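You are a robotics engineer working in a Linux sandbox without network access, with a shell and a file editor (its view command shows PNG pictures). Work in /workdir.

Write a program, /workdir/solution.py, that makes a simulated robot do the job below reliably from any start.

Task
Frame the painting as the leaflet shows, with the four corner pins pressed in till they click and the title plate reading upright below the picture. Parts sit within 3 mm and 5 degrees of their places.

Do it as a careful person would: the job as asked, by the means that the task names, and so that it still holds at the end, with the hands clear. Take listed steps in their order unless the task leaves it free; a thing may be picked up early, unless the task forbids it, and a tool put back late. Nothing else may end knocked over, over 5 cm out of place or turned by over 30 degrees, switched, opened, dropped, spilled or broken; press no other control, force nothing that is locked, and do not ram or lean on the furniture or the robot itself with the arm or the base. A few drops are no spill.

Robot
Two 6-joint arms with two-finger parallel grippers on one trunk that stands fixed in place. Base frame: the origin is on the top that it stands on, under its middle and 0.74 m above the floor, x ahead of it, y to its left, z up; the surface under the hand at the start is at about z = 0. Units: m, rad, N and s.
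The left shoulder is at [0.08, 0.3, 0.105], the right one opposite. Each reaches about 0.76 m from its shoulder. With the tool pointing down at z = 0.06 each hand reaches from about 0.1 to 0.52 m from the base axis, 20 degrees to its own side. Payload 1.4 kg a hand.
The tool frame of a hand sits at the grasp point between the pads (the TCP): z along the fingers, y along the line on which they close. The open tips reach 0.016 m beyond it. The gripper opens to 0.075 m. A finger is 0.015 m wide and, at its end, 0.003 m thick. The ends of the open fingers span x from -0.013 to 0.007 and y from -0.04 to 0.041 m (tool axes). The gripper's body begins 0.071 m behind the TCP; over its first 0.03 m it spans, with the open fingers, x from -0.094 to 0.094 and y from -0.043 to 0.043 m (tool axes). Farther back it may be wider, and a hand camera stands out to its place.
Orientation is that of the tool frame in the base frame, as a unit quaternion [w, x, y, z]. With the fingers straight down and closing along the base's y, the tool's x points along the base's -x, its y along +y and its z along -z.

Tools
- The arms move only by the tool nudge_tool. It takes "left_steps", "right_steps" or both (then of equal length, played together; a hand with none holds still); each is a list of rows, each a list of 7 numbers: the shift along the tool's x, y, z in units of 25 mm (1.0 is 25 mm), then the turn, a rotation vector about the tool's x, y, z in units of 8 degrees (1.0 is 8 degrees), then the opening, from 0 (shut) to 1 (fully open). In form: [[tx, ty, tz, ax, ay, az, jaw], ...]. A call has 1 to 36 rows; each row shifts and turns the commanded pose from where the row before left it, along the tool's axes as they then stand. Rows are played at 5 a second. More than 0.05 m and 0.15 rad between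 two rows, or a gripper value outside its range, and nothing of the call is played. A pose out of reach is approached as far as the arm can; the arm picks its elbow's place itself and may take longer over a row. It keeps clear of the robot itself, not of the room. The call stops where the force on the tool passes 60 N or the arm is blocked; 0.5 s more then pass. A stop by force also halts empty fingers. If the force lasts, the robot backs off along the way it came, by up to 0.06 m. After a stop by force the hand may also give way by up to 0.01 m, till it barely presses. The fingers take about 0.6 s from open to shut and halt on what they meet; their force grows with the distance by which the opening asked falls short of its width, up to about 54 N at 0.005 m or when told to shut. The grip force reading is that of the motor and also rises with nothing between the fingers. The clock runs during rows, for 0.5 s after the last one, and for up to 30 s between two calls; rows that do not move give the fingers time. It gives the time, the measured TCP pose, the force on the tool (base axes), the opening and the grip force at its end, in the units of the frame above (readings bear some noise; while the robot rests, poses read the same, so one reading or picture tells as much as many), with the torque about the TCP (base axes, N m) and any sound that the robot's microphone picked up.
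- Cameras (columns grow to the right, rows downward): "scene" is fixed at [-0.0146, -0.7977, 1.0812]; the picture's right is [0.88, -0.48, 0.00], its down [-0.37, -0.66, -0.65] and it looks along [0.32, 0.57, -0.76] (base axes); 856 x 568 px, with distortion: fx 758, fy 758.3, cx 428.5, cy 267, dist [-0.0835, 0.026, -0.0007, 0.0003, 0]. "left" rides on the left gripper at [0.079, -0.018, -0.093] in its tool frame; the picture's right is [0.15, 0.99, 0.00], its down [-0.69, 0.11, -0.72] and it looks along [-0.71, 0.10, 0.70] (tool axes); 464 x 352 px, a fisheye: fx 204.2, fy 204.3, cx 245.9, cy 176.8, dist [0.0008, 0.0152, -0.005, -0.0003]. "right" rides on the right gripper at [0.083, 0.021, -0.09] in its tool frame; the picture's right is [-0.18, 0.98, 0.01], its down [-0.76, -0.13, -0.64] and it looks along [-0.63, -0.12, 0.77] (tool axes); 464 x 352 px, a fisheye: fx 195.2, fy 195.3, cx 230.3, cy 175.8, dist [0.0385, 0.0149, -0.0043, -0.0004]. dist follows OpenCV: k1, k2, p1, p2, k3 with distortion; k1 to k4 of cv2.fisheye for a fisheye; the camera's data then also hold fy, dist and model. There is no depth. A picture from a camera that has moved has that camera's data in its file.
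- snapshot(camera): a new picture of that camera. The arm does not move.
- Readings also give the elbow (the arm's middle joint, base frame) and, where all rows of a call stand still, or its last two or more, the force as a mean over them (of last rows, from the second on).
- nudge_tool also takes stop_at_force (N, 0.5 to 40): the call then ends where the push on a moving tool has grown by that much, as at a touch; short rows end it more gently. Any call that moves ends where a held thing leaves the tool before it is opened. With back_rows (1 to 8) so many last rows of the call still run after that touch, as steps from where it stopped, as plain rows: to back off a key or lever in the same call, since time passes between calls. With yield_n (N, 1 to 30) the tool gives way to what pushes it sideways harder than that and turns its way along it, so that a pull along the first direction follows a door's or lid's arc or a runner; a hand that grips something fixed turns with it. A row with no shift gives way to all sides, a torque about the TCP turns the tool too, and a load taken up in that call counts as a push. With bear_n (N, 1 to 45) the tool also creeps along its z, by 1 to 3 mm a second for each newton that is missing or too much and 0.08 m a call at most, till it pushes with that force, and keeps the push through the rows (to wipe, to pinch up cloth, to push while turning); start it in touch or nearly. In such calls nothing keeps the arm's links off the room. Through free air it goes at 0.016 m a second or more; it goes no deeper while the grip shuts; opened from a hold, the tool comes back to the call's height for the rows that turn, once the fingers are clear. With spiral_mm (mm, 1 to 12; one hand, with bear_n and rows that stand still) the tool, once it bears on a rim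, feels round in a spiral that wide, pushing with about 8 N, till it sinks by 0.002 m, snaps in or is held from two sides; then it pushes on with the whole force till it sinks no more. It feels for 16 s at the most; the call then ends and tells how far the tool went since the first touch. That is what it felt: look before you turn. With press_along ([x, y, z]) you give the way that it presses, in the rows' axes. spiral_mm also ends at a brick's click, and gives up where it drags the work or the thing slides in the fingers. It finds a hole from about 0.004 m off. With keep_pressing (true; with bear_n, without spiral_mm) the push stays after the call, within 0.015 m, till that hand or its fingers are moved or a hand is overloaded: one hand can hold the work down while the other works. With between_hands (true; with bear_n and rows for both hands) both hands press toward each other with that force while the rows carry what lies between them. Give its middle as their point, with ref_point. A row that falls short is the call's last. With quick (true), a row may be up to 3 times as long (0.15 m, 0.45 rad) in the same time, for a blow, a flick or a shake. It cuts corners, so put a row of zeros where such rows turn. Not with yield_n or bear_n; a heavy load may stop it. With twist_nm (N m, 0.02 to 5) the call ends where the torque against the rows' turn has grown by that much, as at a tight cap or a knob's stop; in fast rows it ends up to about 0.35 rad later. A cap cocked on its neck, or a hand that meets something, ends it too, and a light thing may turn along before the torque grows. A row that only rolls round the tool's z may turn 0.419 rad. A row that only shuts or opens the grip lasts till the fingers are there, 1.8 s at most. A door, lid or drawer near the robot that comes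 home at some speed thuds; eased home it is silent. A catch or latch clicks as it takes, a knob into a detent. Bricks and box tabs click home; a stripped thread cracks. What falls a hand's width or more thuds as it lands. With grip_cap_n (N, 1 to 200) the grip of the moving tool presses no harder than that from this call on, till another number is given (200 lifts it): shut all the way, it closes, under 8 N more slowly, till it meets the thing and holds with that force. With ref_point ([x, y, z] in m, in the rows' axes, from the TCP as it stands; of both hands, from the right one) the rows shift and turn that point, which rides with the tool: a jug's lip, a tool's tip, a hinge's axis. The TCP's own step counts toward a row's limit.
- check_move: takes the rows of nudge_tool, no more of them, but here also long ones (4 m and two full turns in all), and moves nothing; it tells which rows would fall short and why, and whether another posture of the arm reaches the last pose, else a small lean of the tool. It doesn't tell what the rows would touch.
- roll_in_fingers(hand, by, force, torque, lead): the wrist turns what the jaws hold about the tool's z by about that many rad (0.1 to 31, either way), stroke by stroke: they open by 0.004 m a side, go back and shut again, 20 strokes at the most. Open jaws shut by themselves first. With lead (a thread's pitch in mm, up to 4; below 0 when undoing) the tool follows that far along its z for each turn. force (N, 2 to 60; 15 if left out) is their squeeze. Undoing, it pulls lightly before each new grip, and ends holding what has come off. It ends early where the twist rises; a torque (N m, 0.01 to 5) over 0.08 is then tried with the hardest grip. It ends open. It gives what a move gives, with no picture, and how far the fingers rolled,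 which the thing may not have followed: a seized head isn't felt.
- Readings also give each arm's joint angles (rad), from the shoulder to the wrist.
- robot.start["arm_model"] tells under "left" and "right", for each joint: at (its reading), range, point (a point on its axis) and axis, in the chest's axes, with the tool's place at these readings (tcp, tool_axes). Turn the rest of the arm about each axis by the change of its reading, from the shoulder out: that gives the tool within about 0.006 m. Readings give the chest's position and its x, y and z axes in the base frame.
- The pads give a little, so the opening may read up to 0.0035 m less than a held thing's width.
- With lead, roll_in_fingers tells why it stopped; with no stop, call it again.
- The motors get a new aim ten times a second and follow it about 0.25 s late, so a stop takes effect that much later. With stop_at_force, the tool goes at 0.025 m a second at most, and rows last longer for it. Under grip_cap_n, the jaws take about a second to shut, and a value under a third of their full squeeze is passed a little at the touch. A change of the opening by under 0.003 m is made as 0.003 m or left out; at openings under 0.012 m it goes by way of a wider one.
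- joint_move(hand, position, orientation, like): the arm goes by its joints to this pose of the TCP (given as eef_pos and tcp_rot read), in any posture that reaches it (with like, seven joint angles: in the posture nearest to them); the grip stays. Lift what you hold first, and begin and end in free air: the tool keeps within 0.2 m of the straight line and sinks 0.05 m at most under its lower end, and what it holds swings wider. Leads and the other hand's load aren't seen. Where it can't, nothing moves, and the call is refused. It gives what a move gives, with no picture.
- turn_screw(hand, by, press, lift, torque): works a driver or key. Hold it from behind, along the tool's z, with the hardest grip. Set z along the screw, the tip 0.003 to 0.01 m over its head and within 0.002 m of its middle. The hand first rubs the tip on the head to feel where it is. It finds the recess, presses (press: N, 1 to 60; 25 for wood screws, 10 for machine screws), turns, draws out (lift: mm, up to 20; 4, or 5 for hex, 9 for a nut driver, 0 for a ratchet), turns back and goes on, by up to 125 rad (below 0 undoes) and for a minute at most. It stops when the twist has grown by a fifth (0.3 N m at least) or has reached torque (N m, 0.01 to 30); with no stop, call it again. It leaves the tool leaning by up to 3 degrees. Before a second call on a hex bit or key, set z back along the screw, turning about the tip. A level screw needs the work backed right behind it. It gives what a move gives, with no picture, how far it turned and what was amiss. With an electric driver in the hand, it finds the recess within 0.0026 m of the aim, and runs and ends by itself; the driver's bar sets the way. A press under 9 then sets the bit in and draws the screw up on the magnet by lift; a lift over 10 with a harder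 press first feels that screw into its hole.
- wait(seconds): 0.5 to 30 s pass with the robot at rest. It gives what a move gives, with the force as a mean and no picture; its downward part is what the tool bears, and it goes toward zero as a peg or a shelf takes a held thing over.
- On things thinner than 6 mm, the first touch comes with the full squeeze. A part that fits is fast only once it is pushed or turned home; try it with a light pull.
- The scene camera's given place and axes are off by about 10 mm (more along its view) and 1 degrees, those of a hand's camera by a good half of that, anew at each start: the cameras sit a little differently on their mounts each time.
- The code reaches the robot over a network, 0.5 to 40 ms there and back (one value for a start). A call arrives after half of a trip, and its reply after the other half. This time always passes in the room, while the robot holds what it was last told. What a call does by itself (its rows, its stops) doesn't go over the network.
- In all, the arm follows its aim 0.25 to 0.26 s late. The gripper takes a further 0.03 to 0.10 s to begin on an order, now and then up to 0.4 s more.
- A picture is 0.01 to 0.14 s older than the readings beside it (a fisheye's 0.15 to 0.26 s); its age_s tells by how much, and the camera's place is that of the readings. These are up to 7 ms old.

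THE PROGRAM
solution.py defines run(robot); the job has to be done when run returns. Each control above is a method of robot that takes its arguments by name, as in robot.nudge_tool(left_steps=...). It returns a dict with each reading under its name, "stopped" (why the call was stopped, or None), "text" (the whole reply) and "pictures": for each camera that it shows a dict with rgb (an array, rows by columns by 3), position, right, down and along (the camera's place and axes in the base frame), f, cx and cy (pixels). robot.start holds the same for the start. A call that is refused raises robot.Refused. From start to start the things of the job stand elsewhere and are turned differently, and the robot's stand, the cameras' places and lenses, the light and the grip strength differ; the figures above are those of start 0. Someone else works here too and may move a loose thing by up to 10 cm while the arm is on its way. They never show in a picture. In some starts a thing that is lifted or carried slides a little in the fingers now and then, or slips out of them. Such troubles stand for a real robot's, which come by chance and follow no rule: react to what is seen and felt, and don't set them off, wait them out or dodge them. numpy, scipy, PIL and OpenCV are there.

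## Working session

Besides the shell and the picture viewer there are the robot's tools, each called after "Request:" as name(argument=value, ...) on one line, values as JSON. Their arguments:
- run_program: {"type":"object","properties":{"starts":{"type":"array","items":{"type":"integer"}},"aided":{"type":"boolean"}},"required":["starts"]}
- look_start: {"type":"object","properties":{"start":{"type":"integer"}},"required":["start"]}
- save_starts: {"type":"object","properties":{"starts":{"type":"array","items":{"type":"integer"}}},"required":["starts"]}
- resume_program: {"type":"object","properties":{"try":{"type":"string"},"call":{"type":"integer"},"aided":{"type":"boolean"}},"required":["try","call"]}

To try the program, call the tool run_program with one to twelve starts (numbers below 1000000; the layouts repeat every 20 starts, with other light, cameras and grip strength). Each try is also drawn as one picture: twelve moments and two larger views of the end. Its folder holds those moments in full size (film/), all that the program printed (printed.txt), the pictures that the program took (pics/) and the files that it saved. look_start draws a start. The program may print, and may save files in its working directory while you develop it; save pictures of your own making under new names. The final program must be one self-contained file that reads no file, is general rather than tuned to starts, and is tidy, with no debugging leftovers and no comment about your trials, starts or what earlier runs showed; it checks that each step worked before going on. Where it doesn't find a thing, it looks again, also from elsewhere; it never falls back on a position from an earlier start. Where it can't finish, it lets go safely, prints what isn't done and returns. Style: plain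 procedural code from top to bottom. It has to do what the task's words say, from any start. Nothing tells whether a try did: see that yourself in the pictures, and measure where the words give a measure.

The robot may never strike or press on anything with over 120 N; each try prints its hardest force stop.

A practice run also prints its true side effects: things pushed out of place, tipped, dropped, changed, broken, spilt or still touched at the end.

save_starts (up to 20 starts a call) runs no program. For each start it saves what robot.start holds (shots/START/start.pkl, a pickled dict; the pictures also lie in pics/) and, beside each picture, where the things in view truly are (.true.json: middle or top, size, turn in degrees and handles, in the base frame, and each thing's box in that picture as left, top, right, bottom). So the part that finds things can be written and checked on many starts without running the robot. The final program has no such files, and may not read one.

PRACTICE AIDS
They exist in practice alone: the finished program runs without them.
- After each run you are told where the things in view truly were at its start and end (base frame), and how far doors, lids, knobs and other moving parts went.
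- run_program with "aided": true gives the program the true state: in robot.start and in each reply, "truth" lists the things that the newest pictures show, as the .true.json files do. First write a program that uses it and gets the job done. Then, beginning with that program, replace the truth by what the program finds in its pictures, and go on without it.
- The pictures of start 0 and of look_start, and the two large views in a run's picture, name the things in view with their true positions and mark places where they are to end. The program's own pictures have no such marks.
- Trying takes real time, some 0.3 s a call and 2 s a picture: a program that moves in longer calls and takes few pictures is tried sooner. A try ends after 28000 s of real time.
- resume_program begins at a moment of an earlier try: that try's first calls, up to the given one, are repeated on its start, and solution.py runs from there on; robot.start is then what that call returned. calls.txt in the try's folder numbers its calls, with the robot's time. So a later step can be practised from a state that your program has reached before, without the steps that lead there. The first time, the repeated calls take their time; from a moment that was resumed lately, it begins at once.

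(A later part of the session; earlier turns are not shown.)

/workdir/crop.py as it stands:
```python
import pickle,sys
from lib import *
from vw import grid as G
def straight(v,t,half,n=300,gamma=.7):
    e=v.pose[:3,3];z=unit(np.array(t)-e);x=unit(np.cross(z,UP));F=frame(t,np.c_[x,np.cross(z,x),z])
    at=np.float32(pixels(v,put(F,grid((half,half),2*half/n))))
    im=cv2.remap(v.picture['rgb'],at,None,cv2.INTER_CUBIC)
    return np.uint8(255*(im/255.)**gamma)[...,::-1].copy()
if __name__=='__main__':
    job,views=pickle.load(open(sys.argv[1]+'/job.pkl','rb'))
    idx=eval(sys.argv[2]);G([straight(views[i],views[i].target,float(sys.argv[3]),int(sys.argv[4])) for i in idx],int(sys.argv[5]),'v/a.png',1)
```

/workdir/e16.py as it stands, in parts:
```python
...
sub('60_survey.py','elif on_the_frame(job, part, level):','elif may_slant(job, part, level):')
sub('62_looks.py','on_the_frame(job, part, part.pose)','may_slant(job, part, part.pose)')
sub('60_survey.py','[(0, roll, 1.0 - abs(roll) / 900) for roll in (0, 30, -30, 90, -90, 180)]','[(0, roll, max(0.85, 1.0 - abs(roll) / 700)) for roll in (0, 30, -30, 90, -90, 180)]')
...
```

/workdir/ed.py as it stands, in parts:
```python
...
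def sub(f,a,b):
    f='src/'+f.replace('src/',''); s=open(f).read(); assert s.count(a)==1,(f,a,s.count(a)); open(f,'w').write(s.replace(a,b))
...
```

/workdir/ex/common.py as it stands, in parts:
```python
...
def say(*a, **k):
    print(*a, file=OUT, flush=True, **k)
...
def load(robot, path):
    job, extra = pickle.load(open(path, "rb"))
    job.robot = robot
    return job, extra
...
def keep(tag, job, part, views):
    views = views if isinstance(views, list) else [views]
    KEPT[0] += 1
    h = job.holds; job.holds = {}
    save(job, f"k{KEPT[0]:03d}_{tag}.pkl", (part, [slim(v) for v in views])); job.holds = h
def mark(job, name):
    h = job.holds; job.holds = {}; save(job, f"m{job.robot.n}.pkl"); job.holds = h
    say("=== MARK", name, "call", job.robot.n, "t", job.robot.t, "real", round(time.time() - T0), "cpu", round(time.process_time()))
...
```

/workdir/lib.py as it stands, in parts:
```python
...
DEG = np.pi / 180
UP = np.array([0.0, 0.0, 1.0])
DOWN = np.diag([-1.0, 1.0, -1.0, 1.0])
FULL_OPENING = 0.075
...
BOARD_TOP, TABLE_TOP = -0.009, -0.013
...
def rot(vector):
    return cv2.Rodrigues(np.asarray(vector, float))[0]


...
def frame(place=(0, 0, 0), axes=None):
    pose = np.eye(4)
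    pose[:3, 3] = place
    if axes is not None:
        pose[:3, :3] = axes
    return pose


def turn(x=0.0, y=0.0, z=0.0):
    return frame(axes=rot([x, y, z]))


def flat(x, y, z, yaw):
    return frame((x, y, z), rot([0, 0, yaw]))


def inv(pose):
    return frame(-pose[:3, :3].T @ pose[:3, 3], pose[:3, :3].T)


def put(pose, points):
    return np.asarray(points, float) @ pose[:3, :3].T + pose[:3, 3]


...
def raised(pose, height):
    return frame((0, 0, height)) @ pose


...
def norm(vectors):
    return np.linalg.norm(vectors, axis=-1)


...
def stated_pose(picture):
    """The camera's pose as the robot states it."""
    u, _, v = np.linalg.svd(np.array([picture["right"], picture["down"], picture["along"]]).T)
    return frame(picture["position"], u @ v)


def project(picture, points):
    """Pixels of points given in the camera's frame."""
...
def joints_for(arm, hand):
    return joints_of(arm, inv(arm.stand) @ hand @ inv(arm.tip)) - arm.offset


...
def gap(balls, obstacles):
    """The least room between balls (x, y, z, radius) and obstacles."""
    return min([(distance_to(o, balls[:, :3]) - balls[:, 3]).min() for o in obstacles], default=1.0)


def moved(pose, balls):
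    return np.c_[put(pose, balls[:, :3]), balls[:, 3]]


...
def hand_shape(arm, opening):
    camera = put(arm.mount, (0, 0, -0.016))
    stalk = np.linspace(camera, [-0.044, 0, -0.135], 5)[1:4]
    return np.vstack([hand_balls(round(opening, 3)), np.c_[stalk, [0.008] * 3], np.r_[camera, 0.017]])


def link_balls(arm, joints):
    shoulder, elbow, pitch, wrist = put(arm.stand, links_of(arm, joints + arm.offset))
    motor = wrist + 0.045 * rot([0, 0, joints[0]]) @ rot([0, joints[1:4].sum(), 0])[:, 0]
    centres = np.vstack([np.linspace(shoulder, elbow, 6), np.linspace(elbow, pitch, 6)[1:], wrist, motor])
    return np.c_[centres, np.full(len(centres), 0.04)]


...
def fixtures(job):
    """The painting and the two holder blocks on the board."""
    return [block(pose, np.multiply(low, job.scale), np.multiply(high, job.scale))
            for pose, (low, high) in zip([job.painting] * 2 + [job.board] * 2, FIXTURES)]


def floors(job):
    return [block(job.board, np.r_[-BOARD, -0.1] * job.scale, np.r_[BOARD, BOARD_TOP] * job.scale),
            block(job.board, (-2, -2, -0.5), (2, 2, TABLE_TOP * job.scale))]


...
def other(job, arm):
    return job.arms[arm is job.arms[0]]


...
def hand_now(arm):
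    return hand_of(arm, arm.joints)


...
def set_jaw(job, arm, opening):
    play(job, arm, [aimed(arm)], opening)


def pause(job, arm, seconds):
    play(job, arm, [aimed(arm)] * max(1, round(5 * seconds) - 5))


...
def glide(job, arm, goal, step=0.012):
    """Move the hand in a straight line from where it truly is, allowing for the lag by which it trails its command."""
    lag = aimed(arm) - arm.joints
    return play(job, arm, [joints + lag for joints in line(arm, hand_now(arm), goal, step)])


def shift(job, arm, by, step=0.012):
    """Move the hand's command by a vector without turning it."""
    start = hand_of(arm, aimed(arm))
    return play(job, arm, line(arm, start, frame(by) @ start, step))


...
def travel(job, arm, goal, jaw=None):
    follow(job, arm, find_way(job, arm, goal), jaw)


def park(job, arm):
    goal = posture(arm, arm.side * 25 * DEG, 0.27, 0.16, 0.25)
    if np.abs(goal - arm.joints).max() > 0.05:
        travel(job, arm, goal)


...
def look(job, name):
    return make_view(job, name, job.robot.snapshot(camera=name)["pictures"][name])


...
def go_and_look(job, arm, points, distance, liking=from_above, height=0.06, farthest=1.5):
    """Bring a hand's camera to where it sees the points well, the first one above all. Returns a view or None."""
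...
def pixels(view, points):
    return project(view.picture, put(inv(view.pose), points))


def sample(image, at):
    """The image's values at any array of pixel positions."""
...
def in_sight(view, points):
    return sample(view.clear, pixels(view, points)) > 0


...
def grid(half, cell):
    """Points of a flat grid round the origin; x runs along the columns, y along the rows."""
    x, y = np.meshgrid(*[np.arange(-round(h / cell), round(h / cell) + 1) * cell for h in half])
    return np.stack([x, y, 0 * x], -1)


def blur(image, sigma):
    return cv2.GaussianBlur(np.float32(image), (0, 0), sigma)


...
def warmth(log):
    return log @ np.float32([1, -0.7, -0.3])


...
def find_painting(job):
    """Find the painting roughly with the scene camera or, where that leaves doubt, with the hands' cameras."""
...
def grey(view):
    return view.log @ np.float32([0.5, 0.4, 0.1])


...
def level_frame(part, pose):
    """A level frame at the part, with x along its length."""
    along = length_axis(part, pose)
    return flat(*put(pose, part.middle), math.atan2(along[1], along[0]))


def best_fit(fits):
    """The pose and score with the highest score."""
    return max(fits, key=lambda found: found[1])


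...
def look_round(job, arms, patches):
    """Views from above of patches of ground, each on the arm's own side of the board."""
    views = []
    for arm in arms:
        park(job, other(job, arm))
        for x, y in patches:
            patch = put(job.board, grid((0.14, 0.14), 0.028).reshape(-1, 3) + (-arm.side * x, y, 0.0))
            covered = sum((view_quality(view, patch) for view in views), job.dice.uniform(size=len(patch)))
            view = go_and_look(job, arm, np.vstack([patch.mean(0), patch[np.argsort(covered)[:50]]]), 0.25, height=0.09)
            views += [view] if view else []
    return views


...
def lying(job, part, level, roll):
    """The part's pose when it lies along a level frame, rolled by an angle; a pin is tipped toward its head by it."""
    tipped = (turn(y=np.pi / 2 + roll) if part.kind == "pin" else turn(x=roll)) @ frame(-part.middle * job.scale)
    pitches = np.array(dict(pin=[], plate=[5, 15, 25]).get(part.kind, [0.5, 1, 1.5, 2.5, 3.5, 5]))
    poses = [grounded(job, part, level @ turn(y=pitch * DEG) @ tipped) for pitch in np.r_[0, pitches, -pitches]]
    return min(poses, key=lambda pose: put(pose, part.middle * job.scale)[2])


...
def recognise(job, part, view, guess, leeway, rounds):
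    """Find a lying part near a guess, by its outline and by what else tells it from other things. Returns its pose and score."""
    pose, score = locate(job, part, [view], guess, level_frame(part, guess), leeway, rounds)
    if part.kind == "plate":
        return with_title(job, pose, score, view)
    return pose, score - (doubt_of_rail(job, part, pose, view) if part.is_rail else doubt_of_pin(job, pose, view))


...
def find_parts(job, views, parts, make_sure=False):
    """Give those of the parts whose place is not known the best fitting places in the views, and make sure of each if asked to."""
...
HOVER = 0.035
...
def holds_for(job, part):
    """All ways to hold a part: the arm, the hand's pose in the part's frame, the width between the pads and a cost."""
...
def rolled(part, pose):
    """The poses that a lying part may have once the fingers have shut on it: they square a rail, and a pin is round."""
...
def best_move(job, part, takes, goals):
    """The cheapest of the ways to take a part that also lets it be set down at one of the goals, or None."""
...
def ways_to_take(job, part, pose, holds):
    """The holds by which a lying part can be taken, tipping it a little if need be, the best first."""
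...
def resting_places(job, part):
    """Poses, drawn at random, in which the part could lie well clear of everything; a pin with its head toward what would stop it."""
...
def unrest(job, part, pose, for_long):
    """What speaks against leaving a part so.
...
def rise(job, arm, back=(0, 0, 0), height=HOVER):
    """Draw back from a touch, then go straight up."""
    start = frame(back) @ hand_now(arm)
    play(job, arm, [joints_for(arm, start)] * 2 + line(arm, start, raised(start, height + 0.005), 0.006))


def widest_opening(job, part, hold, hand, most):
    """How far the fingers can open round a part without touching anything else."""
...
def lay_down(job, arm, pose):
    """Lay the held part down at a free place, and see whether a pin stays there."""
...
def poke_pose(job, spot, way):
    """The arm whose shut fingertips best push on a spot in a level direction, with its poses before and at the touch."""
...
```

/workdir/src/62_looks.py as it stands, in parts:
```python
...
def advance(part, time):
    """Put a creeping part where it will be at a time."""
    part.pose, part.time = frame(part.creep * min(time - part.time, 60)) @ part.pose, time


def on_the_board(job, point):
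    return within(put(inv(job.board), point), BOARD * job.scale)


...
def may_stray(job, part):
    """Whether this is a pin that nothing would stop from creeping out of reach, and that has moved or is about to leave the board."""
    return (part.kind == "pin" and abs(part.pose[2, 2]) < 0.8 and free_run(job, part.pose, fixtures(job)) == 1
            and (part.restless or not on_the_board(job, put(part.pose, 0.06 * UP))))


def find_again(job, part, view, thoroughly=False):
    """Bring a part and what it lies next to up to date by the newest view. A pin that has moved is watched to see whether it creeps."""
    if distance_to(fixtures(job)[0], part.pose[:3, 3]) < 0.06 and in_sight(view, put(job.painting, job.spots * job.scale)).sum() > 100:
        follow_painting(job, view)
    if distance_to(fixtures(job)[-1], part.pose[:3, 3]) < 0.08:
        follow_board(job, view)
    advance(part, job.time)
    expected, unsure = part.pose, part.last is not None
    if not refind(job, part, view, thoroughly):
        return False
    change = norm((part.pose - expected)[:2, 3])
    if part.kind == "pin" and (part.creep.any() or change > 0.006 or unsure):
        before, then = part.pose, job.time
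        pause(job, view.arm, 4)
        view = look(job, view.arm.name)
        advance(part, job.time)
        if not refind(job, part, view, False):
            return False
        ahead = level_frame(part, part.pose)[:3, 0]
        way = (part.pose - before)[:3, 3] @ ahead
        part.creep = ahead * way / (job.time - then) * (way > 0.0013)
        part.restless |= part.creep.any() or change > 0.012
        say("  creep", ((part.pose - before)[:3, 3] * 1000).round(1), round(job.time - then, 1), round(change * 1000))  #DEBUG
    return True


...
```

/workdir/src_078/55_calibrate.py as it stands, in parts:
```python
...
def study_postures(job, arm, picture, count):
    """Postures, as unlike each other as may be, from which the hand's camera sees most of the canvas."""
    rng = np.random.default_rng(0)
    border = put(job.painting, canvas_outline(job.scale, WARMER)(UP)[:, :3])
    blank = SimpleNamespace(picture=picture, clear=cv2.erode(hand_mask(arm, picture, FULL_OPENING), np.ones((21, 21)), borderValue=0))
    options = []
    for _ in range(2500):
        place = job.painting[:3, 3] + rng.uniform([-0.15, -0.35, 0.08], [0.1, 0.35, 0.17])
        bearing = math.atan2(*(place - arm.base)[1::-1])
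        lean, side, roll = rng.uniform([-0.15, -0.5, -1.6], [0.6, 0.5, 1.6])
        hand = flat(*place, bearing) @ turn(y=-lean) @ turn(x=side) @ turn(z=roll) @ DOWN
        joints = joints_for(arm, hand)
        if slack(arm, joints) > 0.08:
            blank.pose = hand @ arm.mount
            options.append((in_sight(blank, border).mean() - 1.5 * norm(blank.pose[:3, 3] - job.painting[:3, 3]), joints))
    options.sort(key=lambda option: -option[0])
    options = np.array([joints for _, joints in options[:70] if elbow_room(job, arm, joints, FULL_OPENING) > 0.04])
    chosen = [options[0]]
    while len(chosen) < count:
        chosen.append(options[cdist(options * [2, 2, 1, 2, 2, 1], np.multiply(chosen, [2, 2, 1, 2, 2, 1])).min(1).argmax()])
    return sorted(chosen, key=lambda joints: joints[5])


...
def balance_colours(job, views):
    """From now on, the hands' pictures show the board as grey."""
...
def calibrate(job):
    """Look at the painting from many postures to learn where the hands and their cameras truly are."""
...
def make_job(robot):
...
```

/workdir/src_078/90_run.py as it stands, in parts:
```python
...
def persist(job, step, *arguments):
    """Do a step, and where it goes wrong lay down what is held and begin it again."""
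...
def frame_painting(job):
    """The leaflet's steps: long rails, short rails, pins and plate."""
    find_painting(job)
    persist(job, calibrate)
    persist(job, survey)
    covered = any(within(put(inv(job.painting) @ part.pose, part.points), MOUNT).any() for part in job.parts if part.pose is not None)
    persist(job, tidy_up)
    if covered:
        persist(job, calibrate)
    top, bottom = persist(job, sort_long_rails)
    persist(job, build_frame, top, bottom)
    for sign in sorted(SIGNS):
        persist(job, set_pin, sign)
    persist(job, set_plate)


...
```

```bash
cd /workdir && cat > t105.py <<'EOF'
from data import *
job,_=pickle.load(open("runs/074_start406/m43.pkl",'rb'))
a=job.arms[1]; print(a.base,a.shoulder,a.upper,a.fore,a.drop,a.wrist,a.low,a.high, job.board[:3,3], a.offset)
a.offset=np.zeros(6); a.stand=frame()
z=job.board[2,3]+TABLE_TOP+0.005
for lean in range(40,91,5):
  for roll in (0,180):
    best={}
    for r in np.arange(0.5,0.85,0.002):
        h=flat(*a.base[:2],z,-0.2)@frame((r,0,0))@turn(y=-lean*DEG)@turn(z=roll*DEG)@DOWN
        j=joints_for(a,h)
        if (j>a.low).all() and (j<a.high).all():
            for e in (0.37,0.2,0.02):
                if j[2]>e: best[e]=(round(r,3)); jj=j; hh=h
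    if best:
        S=moved(hh,hand_shape(a,0.03)); B=S[hand_shape(a,0.03)[:,2]<-0.02]
        print(lean,roll,best,jj,'floor room',round(gap(B,floors(job)),3),round(gap(link_balls(a,jj)[4:],floors(job)+fixtures(job)),3))
EOF
python3 t105.py; sed -n 60,134p src/55_calibrate.py; sed -n 1,62p src/40_vision.py
```

```text
[ 0.06  -0.3    0.105] 0.0199911 0.2640084468345663 0.2521854079838879 [ 0.     0.    -0.074] [-0.044  0.    -0.166] [-2.583 -1.536 -0.206 -4.437 -1.536 -2.06 ] [ 3.019  2.06   2.814 -1.365  1.536  2.059] [ 0.395 -0.005  0.005] [-0.009  0.003  0.006  0.003  0.028 -0.015]
40 0 {0.37: np.float64(0.644), 0.2: np.float64(0.65), 0.02: np.float64(0.652)} [-0.2    1.264  0.163 -2.125 -0.    -0.   ] floor room 0.015 0.112
45 0 {0.37: np.float64(0.666), 0.2: np.float64(0.672), 0.02: np.float64(0.674)} [-0.2    1.295  0.15  -2.23  -0.    -0.   ] floor room 0.002 0.106
50 0 {0.37: np.float64(0.686), 0.2: np.float64(0.692), 0.02: np.float64(0.694)} [-0.2    1.309  0.176 -2.358 -0.    -0.   ] floor room -0.01 0.103
55 0 {0.37: np.float64(0.706), 0.2: np.float64(0.712), 0.02: np.float64(0.714)} [-0.2    1.361  0.132 -2.453 -0.    -0.   ] floor room -0.02 0.092
60 0 {0.37: np.float64(0.722), 0.2: np.float64(0.728), 0.02: np.float64(0.732)} [-0.2    1.415  0.09  -2.552 -0.    -0.   ] floor room -0.033 0.081
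65 0 {0.37: np.float64(0.738), 0.2: np.float64(0.744), 0.02: np.float64(0.746)} [-0.2    1.409  0.173 -2.716 -0.    -0.   ] floor room -0.045 0.081
70 0 {0.37: np.float64(0.752), 0.2: np.float64(0.758), 0.02: np.float64(0.76)} [-0.2    1.466  0.133 -2.821 -0.    -0.   ] floor room -0.058 0.065
75 0 {0.37: np.float64(0.762), 0.2: np.float64(0.768), 0.02: np.float64(0.77)} [-0.2    1.486  0.173 -2.967 -0.    -0.   ] floor room -0.07 0.051
80 0 {0.37: np.float64(0.77), 0.2: np.float64(0.776), 0.02: np.float64(0.78)} [-0.2    1.593  0.036 -3.025 -0.    -0.   ] floor room -0.081 0.028
85 0 {0.37: np.float64(0.776), 0.2: np.float64(0.782), 0.02: np.float64(0.784)} [-0.2    1.579  0.151 -3.214 -0.    -0.   ] floor room -0.092 0.015
90 0 {0.37: np.float64(0.778), 0.2: np.float64(0.784), 0.02: np.float64(0.786)} [-0.2    1.61   0.175 -3.356 -0.    -0.   ] floor room -0.103 -0.001
    painting, scale, own = unpack(x)
    for view, local in zip(views, seen):
        view.pose = camera(painting, scale, local)
    job.site = job.board = painting @ inv(job.painting) @ job.site
    job.painting, job.scale, job.site[2, 3] = painting, scale, painting[2, 3]
    for arm in job.arms:
        arm.offset, arm.stand = own[arm.name][:6], stand_of(arm, own[arm.name])
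        arm.mount = inv(arm.tip) @ nudged(arm.stated_mount, own[arm.name][11:])


def balance_colours(job, views):
    """From now on, the hands' pictures show the board as grey."""
    board = grid(BOARD * job.scale, 0.005).reshape(-1, 3)
    board = put(job.painting, board[~within(board, MOUNT + 0.01)] + UP * BOARD_TOP)
    for arm in job.arms:
        log = np.vstack([sample(view.log, pixels(view, board))[in_sight(view, board)] for view in views if view.arm is arm])
        arm.cast = arm.cast * np.exp(np.median(log - log.mean(1, keepdims=True), axis=0))


def see_fingertips(arm, views):
    """Where the middle between the open fingertips lies in the camera's frame, or None."""
    rgb = np.mean([view.rgb for view in views], axis=0)
    view = SimpleNamespace(picture=arm.lens, rgb=rgb, pose=arm.mount, clear=np.ones(rgb.shape[:2], np.uint8))
    tip = np.array([(x, arm.opening / 2 + y, -back) for back, near, far, thick in FINGERTIP_AS_SEEN
                    for x in (near, far) for y in (0, thick)])
    outline = np.vstack([silhouette([tip * (1, side, 1)], arm.mount[:3, 3], ANY_STEP) for side in (-1, 1)])
    pose, share = fit([view], frame(), lambda eye: outline[outline[:, 2] > -0.02], np.r_[[0.003] * 3, [1e-4] * 3], (5, 3, 2, 1.5))
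    return put(inv(arm.mount), pose[:3, 3]) if share > 0.7 else None


def calibrate(job):
    """Look at the painting from many postures to learn where the hands and their cameras truly are."""
    every, views = [], []
    for arm in job.arms:
        park(job, other(job, arm))
        for joints in study_postures(job, arm, arm.lens, 10):
            travel(job, arm, joints, FULL_OPENING)
            view = look(job, arm.name)
            every.append(view)
            guess, _ = spot_painting(view, job.painting, job.scale, 0.06, np.arange(-10, 11, 2) * DEG)
            pose = painting_by_edges(job, view, guess)
            if pose is not None:
                view.pose = job.painting @ inv(pose) @ view.pose
                views.append(view)
                fit_arms(job, views)
        if sum(view.arm is arm for view in views) < 3:
            raise Trouble(f"the {arm.name} camera could not make out the painting")
        arm.tips_seen = see_fingertips(arm, every[-10:])
    for _ in range(2):
        learn_canvas(job, views)
        for view in every:
            view.pose = hand_of(view.arm, view.joints) @ view.arm.mount
        views = [view for view in every if anchor(job, view) and anchor(job, view)] or views
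        pose, _ = fit(views, job.painting, canvas_outline(job.scale, ANY_STEP), np.r_[[0.002] * 3, [DEG] * 3], (2, 1.5))
        for view in views:
            view.pose = job.painting @ inv(pose) @ view.pose
        fit_arms(job, views)
    learn_canvas(job, views)
    balance_colours(job, views)
    say("calibrated", len(views), round(job.scale, 4), np.sqrt((job.misfit ** 2).mean(0)).round(1), [arm.tips_seen is not None for arm in job.arms])  #DEBUG
    return views  #DEBUG


def make_job(robot):
    job = SimpleNamespace(robot=robot, arms=[make_arm(robot.start, name) for name in ("left", "right")], holds={}, clicks=0,
                          parts=[make_part(name, kind) for name, kind, count in KIT for _ in range(count)],
                          painting=AHEAD, site=AHEAD, board=AHEAD, scale=0.97, dice=np.random.default_rng(0))
    take_readings(job, robot.start)
    for arm in job.arms:
        arm.lens = robot.start["pictures"][arm.name]
        arm.stated_mount = inv(arm.aim) @ stated_pose(arm.lens)
        arm.mount = inv(arm.tip) @ arm.stated_mount
    return job


# ---------------------------------------------------------------- pictures

def make_view(job, name, picture):
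    """A picture with the best known pose of its camera, and the part of it that the robot leaves clear."""
    arm = next((arm for arm in job.arms if arm.name == name), None)
    rgb = np.float32(picture["rgb"] / (1 if arm is None else arm.cast))
    view = SimpleNamespace(picture=picture, rgb=rgb, log=np.log(rgb + 10), arm=arm, pose=stated_pose(picture))
    if arm is None:
        view.clear = np.ones(rgb.shape[:2], np.uint8)
    else:
        view.joints, view.pose = arm.joints, hand_now(arm) @ arm.mount
        view.clear = hand_mask(arm, picture, arm.opening)
    for mate in job.arms:
        if mate is not arm:
            blot(view.clear, picture, inv(view.pose) @ hand_now(mate), hand_solids(mate.opening))
            balls = np.vstack([link_balls(mate, mate.joints), moved(hand_now(mate), hand_shape(mate, 0)[-6:])])
            cube = np.array(list(product((-0.8, 0.8), repeat=3)))
            blot(view.clear, picture, inv(view.pose), [ball[:3] + ball[3] * cube for ball in balls])
    view.clear[:2] = view.clear[-2:] = view.clear[:, :2] = view.clear[:, -2:] = 0
    return view


def hand_solids(opening):
    """The gripper as convex pieces, each given by its corners."""
    solids = [list(product((0.007, -0.093), (y, y + 0.025), (-0.083, -0.13))) for y in (-0.05, -0.025, 0, 0.025)]
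    for side, pair in product((-1, 1), zip(FINGER_SECTIONS, FINGER_SECTIONS[1:])):
        solids.append([(x, side * (opening / 2 + y), -back) for back, near, far, thick in pair
                       for x in (near, far) for y in (0, thick)])
    return solids


def blot(clear, picture, pose, solids):
    for solid in solids:
        corners = put(pose, solid)
        if (unit(corners)[:, 2] > 0.3).any():
            hull = cv2.convexHull(np.int32(project(picture, corners) * 16))
            cv2.fillConvexPoly(clear, hull, 0, shift=4)
            cv2.polylines(clear, [hull], True, 0, 2, shift=4)


def hand_mask(arm, picture, opening):
    """The part of a hand camera's picture that neither the lens's rim nor the gripper hides."""
    height, width = picture["rgb"].shape[:2]
    clear = cv2.circle(np.zeros((height, width), np.uint8), (int(picture["cx"]), int(picture["cy"])), width // 2 - 10, 1, -1)
    blot(clear, picture, inv(arm.mount), hand_solids(opening))
    return clear


def look(job, name):
    return make_view(job, name, job.robot.snapshot(camera=name)["pictures"][name])


def from_above(eye, target):
    return unit(eye - target)[2]


def unblocked(eye, points, balls):
    """Which points have none of the balls between them and the eye."""
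    way, centres = unit(points - eye), balls[:, :3] - eye
    along = way @ centres.T
    return ~((norm(centres) ** 2 - along ** 2 < (balls[:, 3] + 0.002) ** 2) & (along > 0) & (along < norm(points - eye)[:, None])).any(1)
```

```bash
cd /workdir && grep -n "def find_painting" -B1 -A22 src/50_painting.py; cat > t106.py <<'EOF'
from data import *
import time
job,_=pickle.load(open("runs/074_start406/m43.pkl",'rb')); job.holds={}
part=job.parts[-1]
for x,y in ((.632,-.2),(.65,-.198),(.67,-.196),(.69,-.194),(.71,-.192)):
    part.pose=lying(job,part,flat(x,y+.008,0,88*DEG),0); t=time.time()
    T=ways_to_take(job,part,part.pose,holds_for(job,part))
    print(x,len(T),T and (round(T[0][0],1),T[0][1].width),round(time.time()-t,1),end=" ")
    for a in (180,210,240):
        w=rot(UP*a*DEG)[:,0]; print(a,[poke_pose(job,put(part.pose,UP*z)-w*r-UP*.003,w)[0] is not None for z,r in ((.004,.008),(-.012,.003))],end="")
    print()
EOF
python3 t106.py; ls -d runs/*_start{6,26,66,206,226,16,36,216}
```

```text
49-
50:def find_painting(job):
51-    """Find the painting roughly with the scene camera or, where that leaves doubt, with the hands' cameras."""
52-    best, patch = 0.0, np.vstack([np.zeros(3), grid((0.15, 0.25), 0.05).reshape(-1, 3)])
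53-    for y in (None, 0.06, -0.06, 0.3, -0.3):
54-        view = look(job, "scene") if y is None else close_look(job, patch + AHEAD[:3, 3] + (0, y, 0), 0.27, height=0.11)
55-        if view is not None:
56-            pose, likeness = spot_painting(view, AHEAD, job.scale, np.array([0.45, 0.2]), np.arange(-30, 31, 3) * DEG)
57-            if likeness > best:
58-                best, job.painting, job.site, job.board = likeness, pose, pose, pose
59-        if best > 0.5:
60-            break
61-    if best < 0.35:
62-        raise Trouble("the painting was not found")
63-
64-
65-def detail(grey):
66-    """Fine structure with shading and exposure taken out, as bytes."""
67-    band = blur(grey, 0.7) - blur(grey, 4)
68-    return np.uint8(np.clip(128 + 45 * band / np.sqrt(blur(band * band, 6) + 0.02 ** 2), 0, 255))
69-
70-
71-def grey(view):
72-    return view.log @ np.float32([0.5, 0.4, 0.1])
0.632 11 (np.float64(9.0), np.float64(0.005026035417429455)) 0.8 180 [False, True]210 [False, False]240 [False, False]
0.65 9 (np.float64(9.0), np.float64(0.005026035417429455)) 0.5 180 [True, True]210 [False, False]240 [False, False]
0.67 9 (np.float64(9.4), np.float64(0.005026035417429455)) 0.4 180 [False, False]210 [False, False]240 [False, False]
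0.69 3 (np.float64(11.1), np.float64(0.005026035417429455)) 0.4 180 [False, False]210 [False, False]240 [False, False]
0.71 0 [] 0.3 180 [False, False]210 [False, False]240 [False, False]
runs/004_start6
runs/011_start6
runs/014_start6
runs/016_start6
runs/017_start16
runs/019_start6
runs/045_start26
runs/046_start26
runs/053_start26
runs/054_start26
runs/067_start36
runs/067_start66
runs/068_start206
runs/070_start216
runs/070_start226
runs/079_start16
runs/079_start216
runs/079_start26
runs/079_start36
runs/079_start6
runs/079_start66
runs/080_start26
runs/080_start36
```

View /workdir/runs/080_start406/film.png

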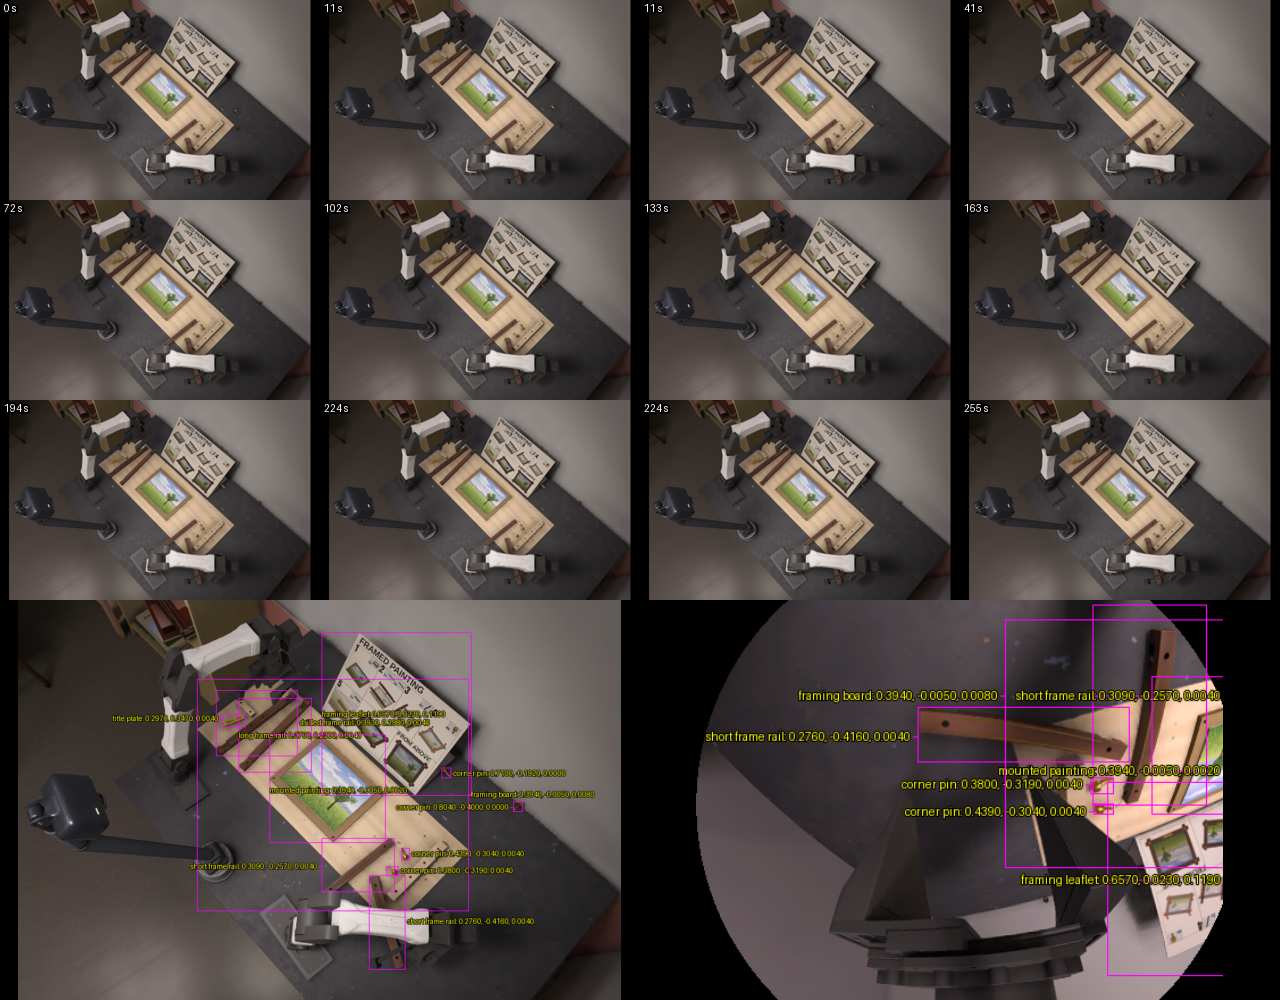

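```bash
cd /workdir && ls runs/080_start416/pics | head -8; ls runs/079_start66/pics; cat > t107.py <<'EOF'
from data import *
import json
ims=[]
for s,P in ((406,[(.591,-.433),(.662,-.359)]),(416,[(.655,-.403)]),(6,[(.572,-.485),(.633,-.388)]),(16,[(.645,-.4)]),(26,[(.596,-.479),(.625,-.367)]),(36,[(.661,-.389)]),(66,[(.57,-.47),(.632,-.389)]),(216,[(.633,-.394)])):
    f=sorted(glob.glob(f'runs/079_start{s}/pics/*scene.png'))[0]; im=cv2.imread(f); J=json.load(open(f[:-3]+'json'))
    for p in P:
        u=project(J,put(inv(stated_pose(J)),(*p,0))); cv2.circle(im,np.int32(u),28,(0,255,0),1)
    ims.append(cv2.resize(im,(428,284),interpolation=cv2.INTER_AREA))
cv2.imwrite('v/a.png',np.vstack([np.hstack((ims+[ims[0]*0])[i:i+3]) for i in (0,3,6)]))
EOF
python3 t107.py
```

```text
000_left.json
000_left.png
000_right.json
000_right.png
000_scene.json
000_scene.png
001_scene.json
001_scene.png
000_left.json
000_left.png
000_right.json
000_right.png
000_scene.json
000_scene.png
001_scene.json
001_scene.png
002_right.json
002_right.png
```

View /workdir/v/a.png

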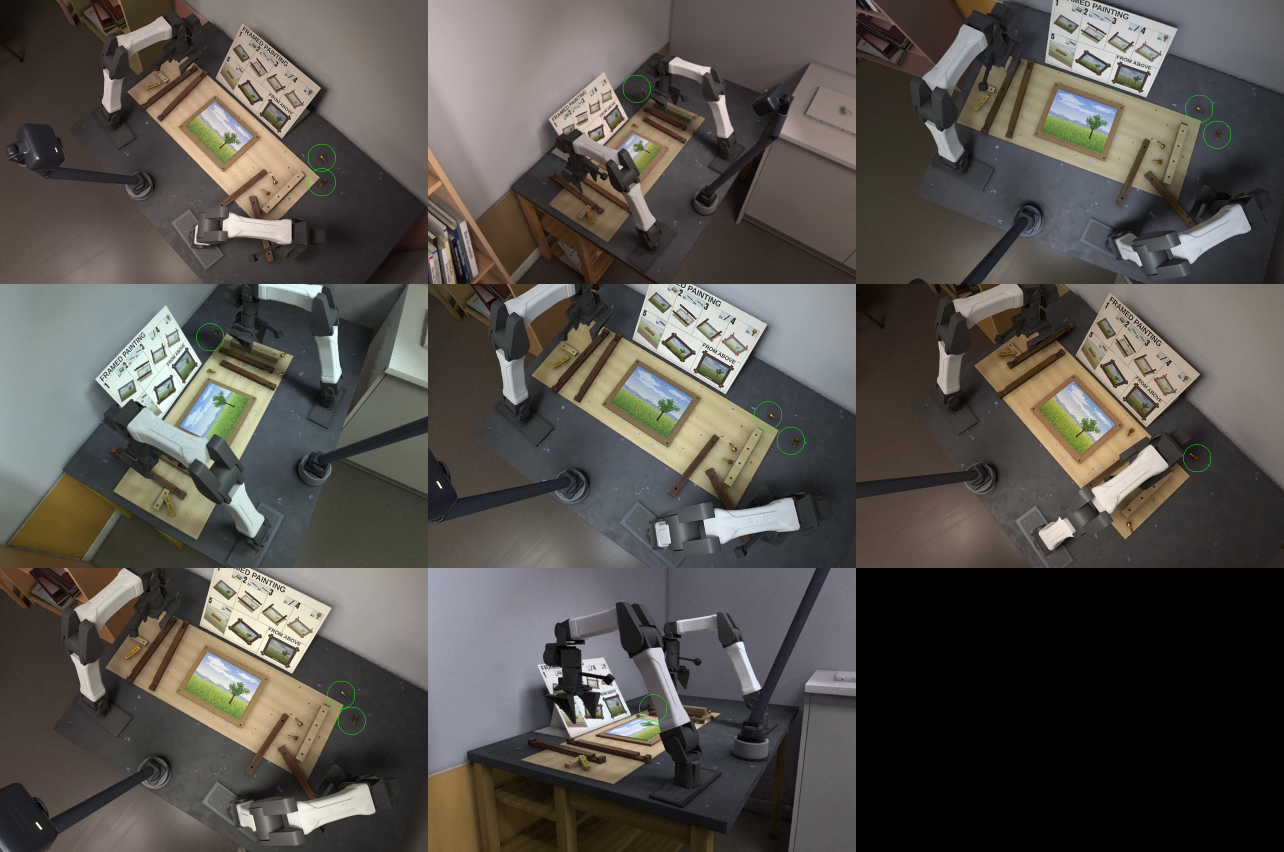

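```bash
cd /workdir && sed -n 1,48p src/50_painting.py; sed -n 74,148p src/50_painting.py; head -12 runs/078_start419/calls.txt | tr '\n' ';'; sed -n 22,28p runs/078_start419/calls.txt | tr '\n' ';'
```

```text
# ---------------------------------------------------------------- the painting as a landmark

TEXEL = 0.0005
AHEAD = flat(0.38, 0, 0.01, -np.pi / 2)  # the middle of the arms' reach, where the search begins


def canvas_outline(scale, kind):
    """The raised canvas against its mount and, for an exact fit, the mount's four holes."""
    def outline_for(eye):
        rows = []
        for a, b in zip(SIGNS, SIGNS[1:] + SIGNS[:1]):
            out = np.r_[np.add(a, b) / 2, 0]
            a, b = np.r_[a * CANVAS, 0] * scale, np.r_[b * CANVAS, 0] * scale
            top = UP * CANVAS_TOP * scale * ((eye - a) @ out < 0)
            rows.append(edge(a + top, b + top, out, kind))
        if kind == ANY_STEP:
            rows += [rim(np.r_[sign * CORNER, 0] * scale, HOLE_RADIUS * scale, count=24) for sign in SIGNS]
        return np.vstack(rows)
    return outline_for


def spot_painting(view, guess, scale, span, turns):
    """Search round a guess for sky over grass inside a brown border. Returns the pose and the likeness."""
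    cell = 0.004
    x, y, _ = np.moveaxis(grid(MOUNT * scale + 0.012, cell) / scale, -1, 0)
    pattern = np.zeros(x.shape + (2,), np.float32) + np.float32([0.12, 0.3])
    pattern[(abs(x) < MOUNT[0]) & (abs(y) < MOUNT[1])] = (0.3, 0.3)
    inside = (abs(x) < CANVAS[0]) & (abs(y) < CANVAS[1])
    pattern[inside] = (-0.1, -0.12)
    pattern[inside & (y < -0.018)] = (-0.15, 0.7)
    weights = np.float32([1, 0.4])
    places, best = grid(MOUNT * scale + 0.012 + span, cell), (-1.0, guess)
    for angle in turns:
        plane = guess @ turn(z=angle)
        seen = sample(hues(blur(view.log, 1)), pixels(view, put(plane, places)))
        _, score, _, (column, row) = cv2.minMaxLoc(cv2.matchTemplate(seen * weights, pattern * weights, cv2.TM_CCOEFF_NORMED))
        if score > best[0]:
            best = score, plane @ frame(places[row + x.shape[0] // 2, column + x.shape[1] // 2])
    return best[1], best[0]


def painting_by_edges(job, view, guess):
    """The painting's pose as one view has it, or None."""
    leeway = np.r_[[0.02] * 3, [4 * DEG] * 3]
    pose, _ = fit([view], guess, canvas_outline(job.scale, WARMER), leeway, (14, 9, 5, 3))
    pose, share = fit([view], pose, canvas_outline(job.scale, ANY_STEP), leeway, (2, 1.5))
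    return pose if share > 0.6 else None


def learn_canvas(job, views):
    """Merge views whose poses are known into a picture of the canvas, and pick spots on it to track."""
    places = grid(CANVAS, TEXEL) + UP * CANVAS_TOP
    points = put(job.painting, places * job.scale)
    total, weights = 0.0, 1e-12
    for view in views:
        at = pixels(view, points)
        clear = sample(blur(cv2.erode(view.clear, np.ones((25, 25)), borderValue=0), 4), at)
        weight = clear * ((view.pose[2, 3] - points[..., 2]) / norm(points - view.pose[:3, 3]) ** 2) ** 4
        total, weights = total + weight * sample(grey(view), at), weights + weight
    job.canvas = np.float32(total / weights)
    inner = np.uint8((np.abs(places[..., :2]) < CANVAS - 0.007).all(-1))
    spots = cv2.goodFeaturesToTrack(blur(job.canvas, 1), 450, 0.002, 9, mask=inner, blockSize=11)[:, 0].astype(int)
    job.spots = places[spots[:, 1], spots[:, 0]]


def follow_spots(job, view, levels):
    """Find the canvas's spots in a view, starting from where its pose puts them. Returns points and pixels."""
    height, width = view.clear.shape
    coarse = np.stack(np.meshgrid(np.arange(0.5, width, 2), np.arange(0.5, height, 2)), -1)
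    place = on_plane(view, coarse, job.painting @ frame(UP * CANVAS_TOP * job.scale))[..., :2] / job.scale
    texel = cv2.resize(np.float32((place + CANVAS) / TEXEL), (2 * width, 2 * height))
    drawn = cv2.remap(job.canvas, texel, None, cv2.INTER_LINEAR, borderMode=cv2.BORDER_REPLICATE)
    drawn = cv2.resize(drawn, (width, height), interpolation=cv2.INTER_AREA)
    shown = view.clear * np.uint8((np.abs(cv2.resize(place, (width, height))) < CANVAS - 0.002).all(-1))
    pair = [detail(np.where(shown, image, blur(image * shown, 5) / (blur(shown, 5) + 1e-6))) for image in (drawn, grey(view))]
    points = put(job.painting, job.spots * job.scale)
    points = points[sample(cv2.erode(shown, np.ones((7, 7))), pixels(view, points)) > 0]
    if len(points) == 0:
        return points, np.zeros((0, 2))
    expected = np.float32(pixels(view, points))[:, None]
    found, status, error = cv2.calcOpticalFlowPyrLK(*pair, expected, None, winSize=(11, 11), maxLevel=levels)
    good = (status.ravel() > 0) & (error.ravel() < 20)
    return points[good], found[good, 0]


def anchor(job, view):
    """Correct a view's pose by the canvas in it. Tells whether enough of the canvas was seen."""
    first = view.pose
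    pivot = frame() if view.arm is None else inv(view.arm.mount)
    for levels in (2, 0):
        points, found = follow_spots(job, view, levels)

        def residuals(change):
            camera = nudged(first @ pivot, change) @ inv(pivot)
            return (project(view.picture, put(inv(camera), points)) - found).ravel() / 0.3, change / np.r_[[0.0015] * 3, [0.3 * DEG] * 3]

        change, _ = solve(residuals, 6)
        if (norm(residuals(change)[0].reshape(-1, 2)) < 1.5).sum() < 25:
            view.pose = first
            return False
        view.pose = nudged(first @ pivot, change) @ inv(pivot)
    return True




def follow_painting(job, view):
    """Put the painting, and all that sits on it, where the view's hand finds it. Tells whether it was seen."""
    reckoned = view.pose
    if not anchor(job, view):
        guess, likeness = spot_painting(view, job.painting, job.scale, 0.11, np.arange(-20, 21, 2) * DEG)
        pose = painting_by_edges(job, view, guess) if likeness > 0.35 else None
        view.pose = reckoned if pose is None else job.painting @ inv(pose) @ reckoned
        if pose is None or not anchor(job, view):
            view.pose = reckoned
            return False
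    seen, felt = (camera @ inv(view.arm.mount) for camera in (view.pose, reckoned))
    change = flat(*felt[:3, 3], heading(felt @ inv(seen))) @ frame(-seen[:3, 3])
    job.painting, view.pose = change @ job.painting, change @ view.pose
    for part in job.parts:
        if part.seat is not None:
            part.pose = change @ part.pose
    return True
1 0.1 s snapshot;2 2.8 s nudge_tool;3 9.9 s nudge_tool;4 9.9 s snapshot;5 13.0 s nudge_tool;6 13.0 s snapshot;7 16.6 s nudge_tool;8 16.6 s snapshot;9 20.2 s nudge_tool;10 20.2 s snapshot;11 24.8 s nudge_tool;12 24.8 s snapshot;22 44.7 s snapshot;23 51.3 s nudge_tool;24 56.4 s nudge_tool;25 56.4 s snapshot;26 59.8 s nudge_tool;27 59.8 s snapshot;28 64.5 s nudge_tool;
```

```bash
cd /workdir && cat > e17.py <<'EOF'
from ed import *
sub('55_calibrate.py','''    for _ in range(2500):
''','''    for _ in range(500 + 200 * count):
''')
sub('55_calibrate.py','rng.uniform([-0.15, -0.5, -1.6], [0.6, 0.5, 1.6])','rng.uniform([-0.15, -0.5, -0.16 * count], [0.6, 0.5, 0.16 * count])')
sub('55_calibrate.py','''def balance_colours(job, views):
    """From now on, the hands' pictures show the board as grey."""''','''def balance_colours(job, arms, views):
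    """From now on, these hands' pictures show the board as grey."""''')
sub('55_calibrate.py','''    for arm in job.arms:
        log = np''','''    for arm in arms:
        log = np''')
sub('55_calibrate.py','''def calibrate(job):
    """Look at the painting from many postures to learn where the hands and their cameras truly are."""
    every, views = [], []
    for arm in job.arms:
        park(job, other(job, arm))
        for joints in study_postures(job, arm, arm.lens, 10):''','''def calibrate(job, arms, count=10):
    """Look at the painting from several postures to learn where the hands and their cameras truly are."""
    every, views = [], []
    for arm in arms:
        if len(arms) > 1:
            park(job, other(job, arm))
        for joints in study_postures(job, arm, arm.lens, count):''')
sub('55_calibrate.py','for view in views) < 3:','for view in views) < count / 4:')
sub('55_calibrate.py','every[-10:]','every[-count:]')
sub('55_calibrate.py','    balance_colours(job, views)','    balance_colours(job, arms, views)')
s=open('src/90_run.py').read().replace('persist(job, calibrate)','persist(job, calibrate, job.arms)').replace('''    find_painting(job)
''','''    find_painting(job)
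    persist(job, catch_strays)
''')
open('src/90_run.py','w').write(s)
open('src/76_strays.py','w').write('''

# ---------------------------------------------------------------- pins that are on the move from the start

def distance_out(arm, part, seconds):
    """How far from an arm's foot a creeping part will be after some time."""
    return norm((part.pose[:3, 3] + seconds * part.creep - arm.base)[:2])


def creeping_pins(job, arm):
    """Look twice at the far table. Returns the view, and the pins that are about to creep out of reach, the most urgent first."""
    pins = [part for part in job.parts if part.kind == "pin"]
    patch = grid((0.14, 0.2), 0.04).reshape(-1, 3) + (0.62, arm.side * 0.37, 0)
    view = go_and_look(job, arm, np.vstack([patch.mean(0), patch]), 0.25, height=0.09)
    then = job.time
    if view is None:
        return None, []
    find_parts(job, [view], pins)
    keep("stray", job, pins[0], view)  #DEBUG
    pause(job, arm, 1)
    view, strays = look(job, arm.name), []
    for part in pins:
        if part.pose is not None:
            before = part.pose
            part.pose, score = best_fit(recognise(job, part, view, raised(frame(), 0) @ before @ frame(UP * along), (2, 1, 0.2, 0.1, 0.3, 2), 8)
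                                        for along in (0, 0.005, 0.01, 0.015))
            note_creep(job, part, before, then)
            say("stray?", round(job.time, 1), round(job.time - then, 1), part.pose[:3, 3], part.pose[:3, 2], round(part.score, 2), round(score, 2), (part.creep * 1000).round(2))  #DEBUG
            strays += [part] * bool(part.creep.any() and may_stray(job, part) and distance_out(arm, part, 250) > 0.6)
    return view, sorted(strays, key=lambda part: -distance_out(arm, part, 40))


def catch(job, arm, part):
    """Meet a creeping pin with the open fingers, in few moves. Tells whether it is in the hand."""
    advance(part, job.time + 9)
    holds = [hold for hold in holds_for(job, part) if hold.arm is arm and 0.01 < hold.width < 0.02]
    for cost, hold, start in ways_to_take(job, part, part.pose, holds)[:1]:
        pinch = inv(part.pose) @ frame(-0.003 * part.pose[:3, 2]) @ start @ hold.hand
        travel(job, arm, joints_for(arm, raised(part.pose @ pinch, HOVER)), FULL_OPENING)
        advance(part, job.time)
        view = look(job, arm.name)
        was = part.pose; keep("catch", job, part, view)  #DEBUG
        pose, score = recognise(job, part, view, part.pose, (8, 8, 4, 0.1, 1, 5), 20)
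        part.pose = pose if score > 0.45 else part.pose
        say("catch", round(job.time, 1), round(cost, 1), (start @ hold.hand)[2, :3], round(score, 2), part.pose[:3, 3], ((part.pose - was)[:3, 3] * 1000).round(1))  #DEBUG
        advance(part, job.time + 4.5)
        hand = part.pose @ pinch
        arm.jaw = widest_opening(job, part, hold, hand, 0.026)
        glide(job, arm, raised(hand, 0.003), 0.008)
        for _ in range(4):
            if arm.force[2] < 5:
                advance(part, job.time + 2)
                shift(job, arm, (part.pose @ pinch - hand_now(arm))[:3, 3] * [0.8, 0.8, 0] - 0.005 * UP)
                say("  down", round(job.time, 1), ((part.pose @ pinch - hand_now(arm))[:3, 3] * 1000).round(1), arm.force)  #DEBUG
        set_jaw(job, arm, 0.0)
        say("  opening", arm.opening, round(job.time, 1), round(distance_out(arm, part, 0), 3))  #DEBUG
        if arm.opening > 0.003:
            arm.held, part.hold, part.grip, part.creep = part, hold, inv(hold.hand) @ frame(0.003 * UP), np.zeros(3)
        rise(job, arm)
    return arm.held is part


def bare_place(job, part, view):
    """Where the held pin is best laid down on ground that the view shows to be bare, or None."""
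    best = None
    for _, pose in zip(range(400), resting_places(job, part)):
        ground = put(level_frame(part, pose), grid((0.04, 0.04), 0.004)) - 0.008 * UP
        if in_sight(view, ground).all() and np.ptp(warmth(sample(blur(view.log, 1.5), pixels(view, ground)))) < 0.15:
            move = best_move(job, part, [(unrest(job, part, pose, True), part.hold, None)], rolled(part, pose))
            best = move if move and (best is None or move.cost < best.cost) else best
    say("  bare", best and (round(best.cost, 1), best.goal[:3, 3], best.goal[:3, 2]))  #DEBUG
    return best and best.goal


def catch_strays(job):
    """Before anything else, bring back the pins that would have crept out of reach by the time that all is measured."""
    arm = job.arms[1]
    calibrate(job, [arm], 2)
    say("t", job.time)  #DEBUG
    view, strays = creeping_pins(job, arm)
    for part in strays:
        if catch(job, arm, part):
            lay_down(job, arm, bare_place(job, part, view))
    for part in job.parts:
        part.pose, part.last, part.creep, part.restless = None, None, np.zeros(3), False
''')
sub('62_looks.py','''        ahead = level_frame(part, part.pose)[:3, 0]
        way = (part.pose - before)[:3, 3] @ ahead
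        part.creep = ahead * way / (job.time - then) * (way > 0.0013)
        part.restless |= part.creep.any() or change > 0.012
''','''        note_creep(job, part, before, then)
        part.restless |= change > 0.012
''')
sub('62_looks.py','''def on_the_board(''','''def note_creep(job, part, before, then):
    """Note how fast a pin has crept head first since it was seen at an earlier pose and time."""
    ahead = level_frame(part, part.pose)[:3, 0]
    way = (part.pose - before)[:3, 3] @ ahead
    part.creep, part.time = ahead * way / (job.time - then) * (way > 0.0013), job.time
    part.restless |= part.creep.any()


def on_the_board(''')
EOF
python3 e17.py; cat > ex/p13.py <<'EOF'
def main(robot):
    job = make_job(robot)
    find_painting(job)
    try: catch_strays(job)
    finally: mark(job, "strays")
EOF
./build.sh ex/common.py ex/p13.py
```

```text
(no output)
```

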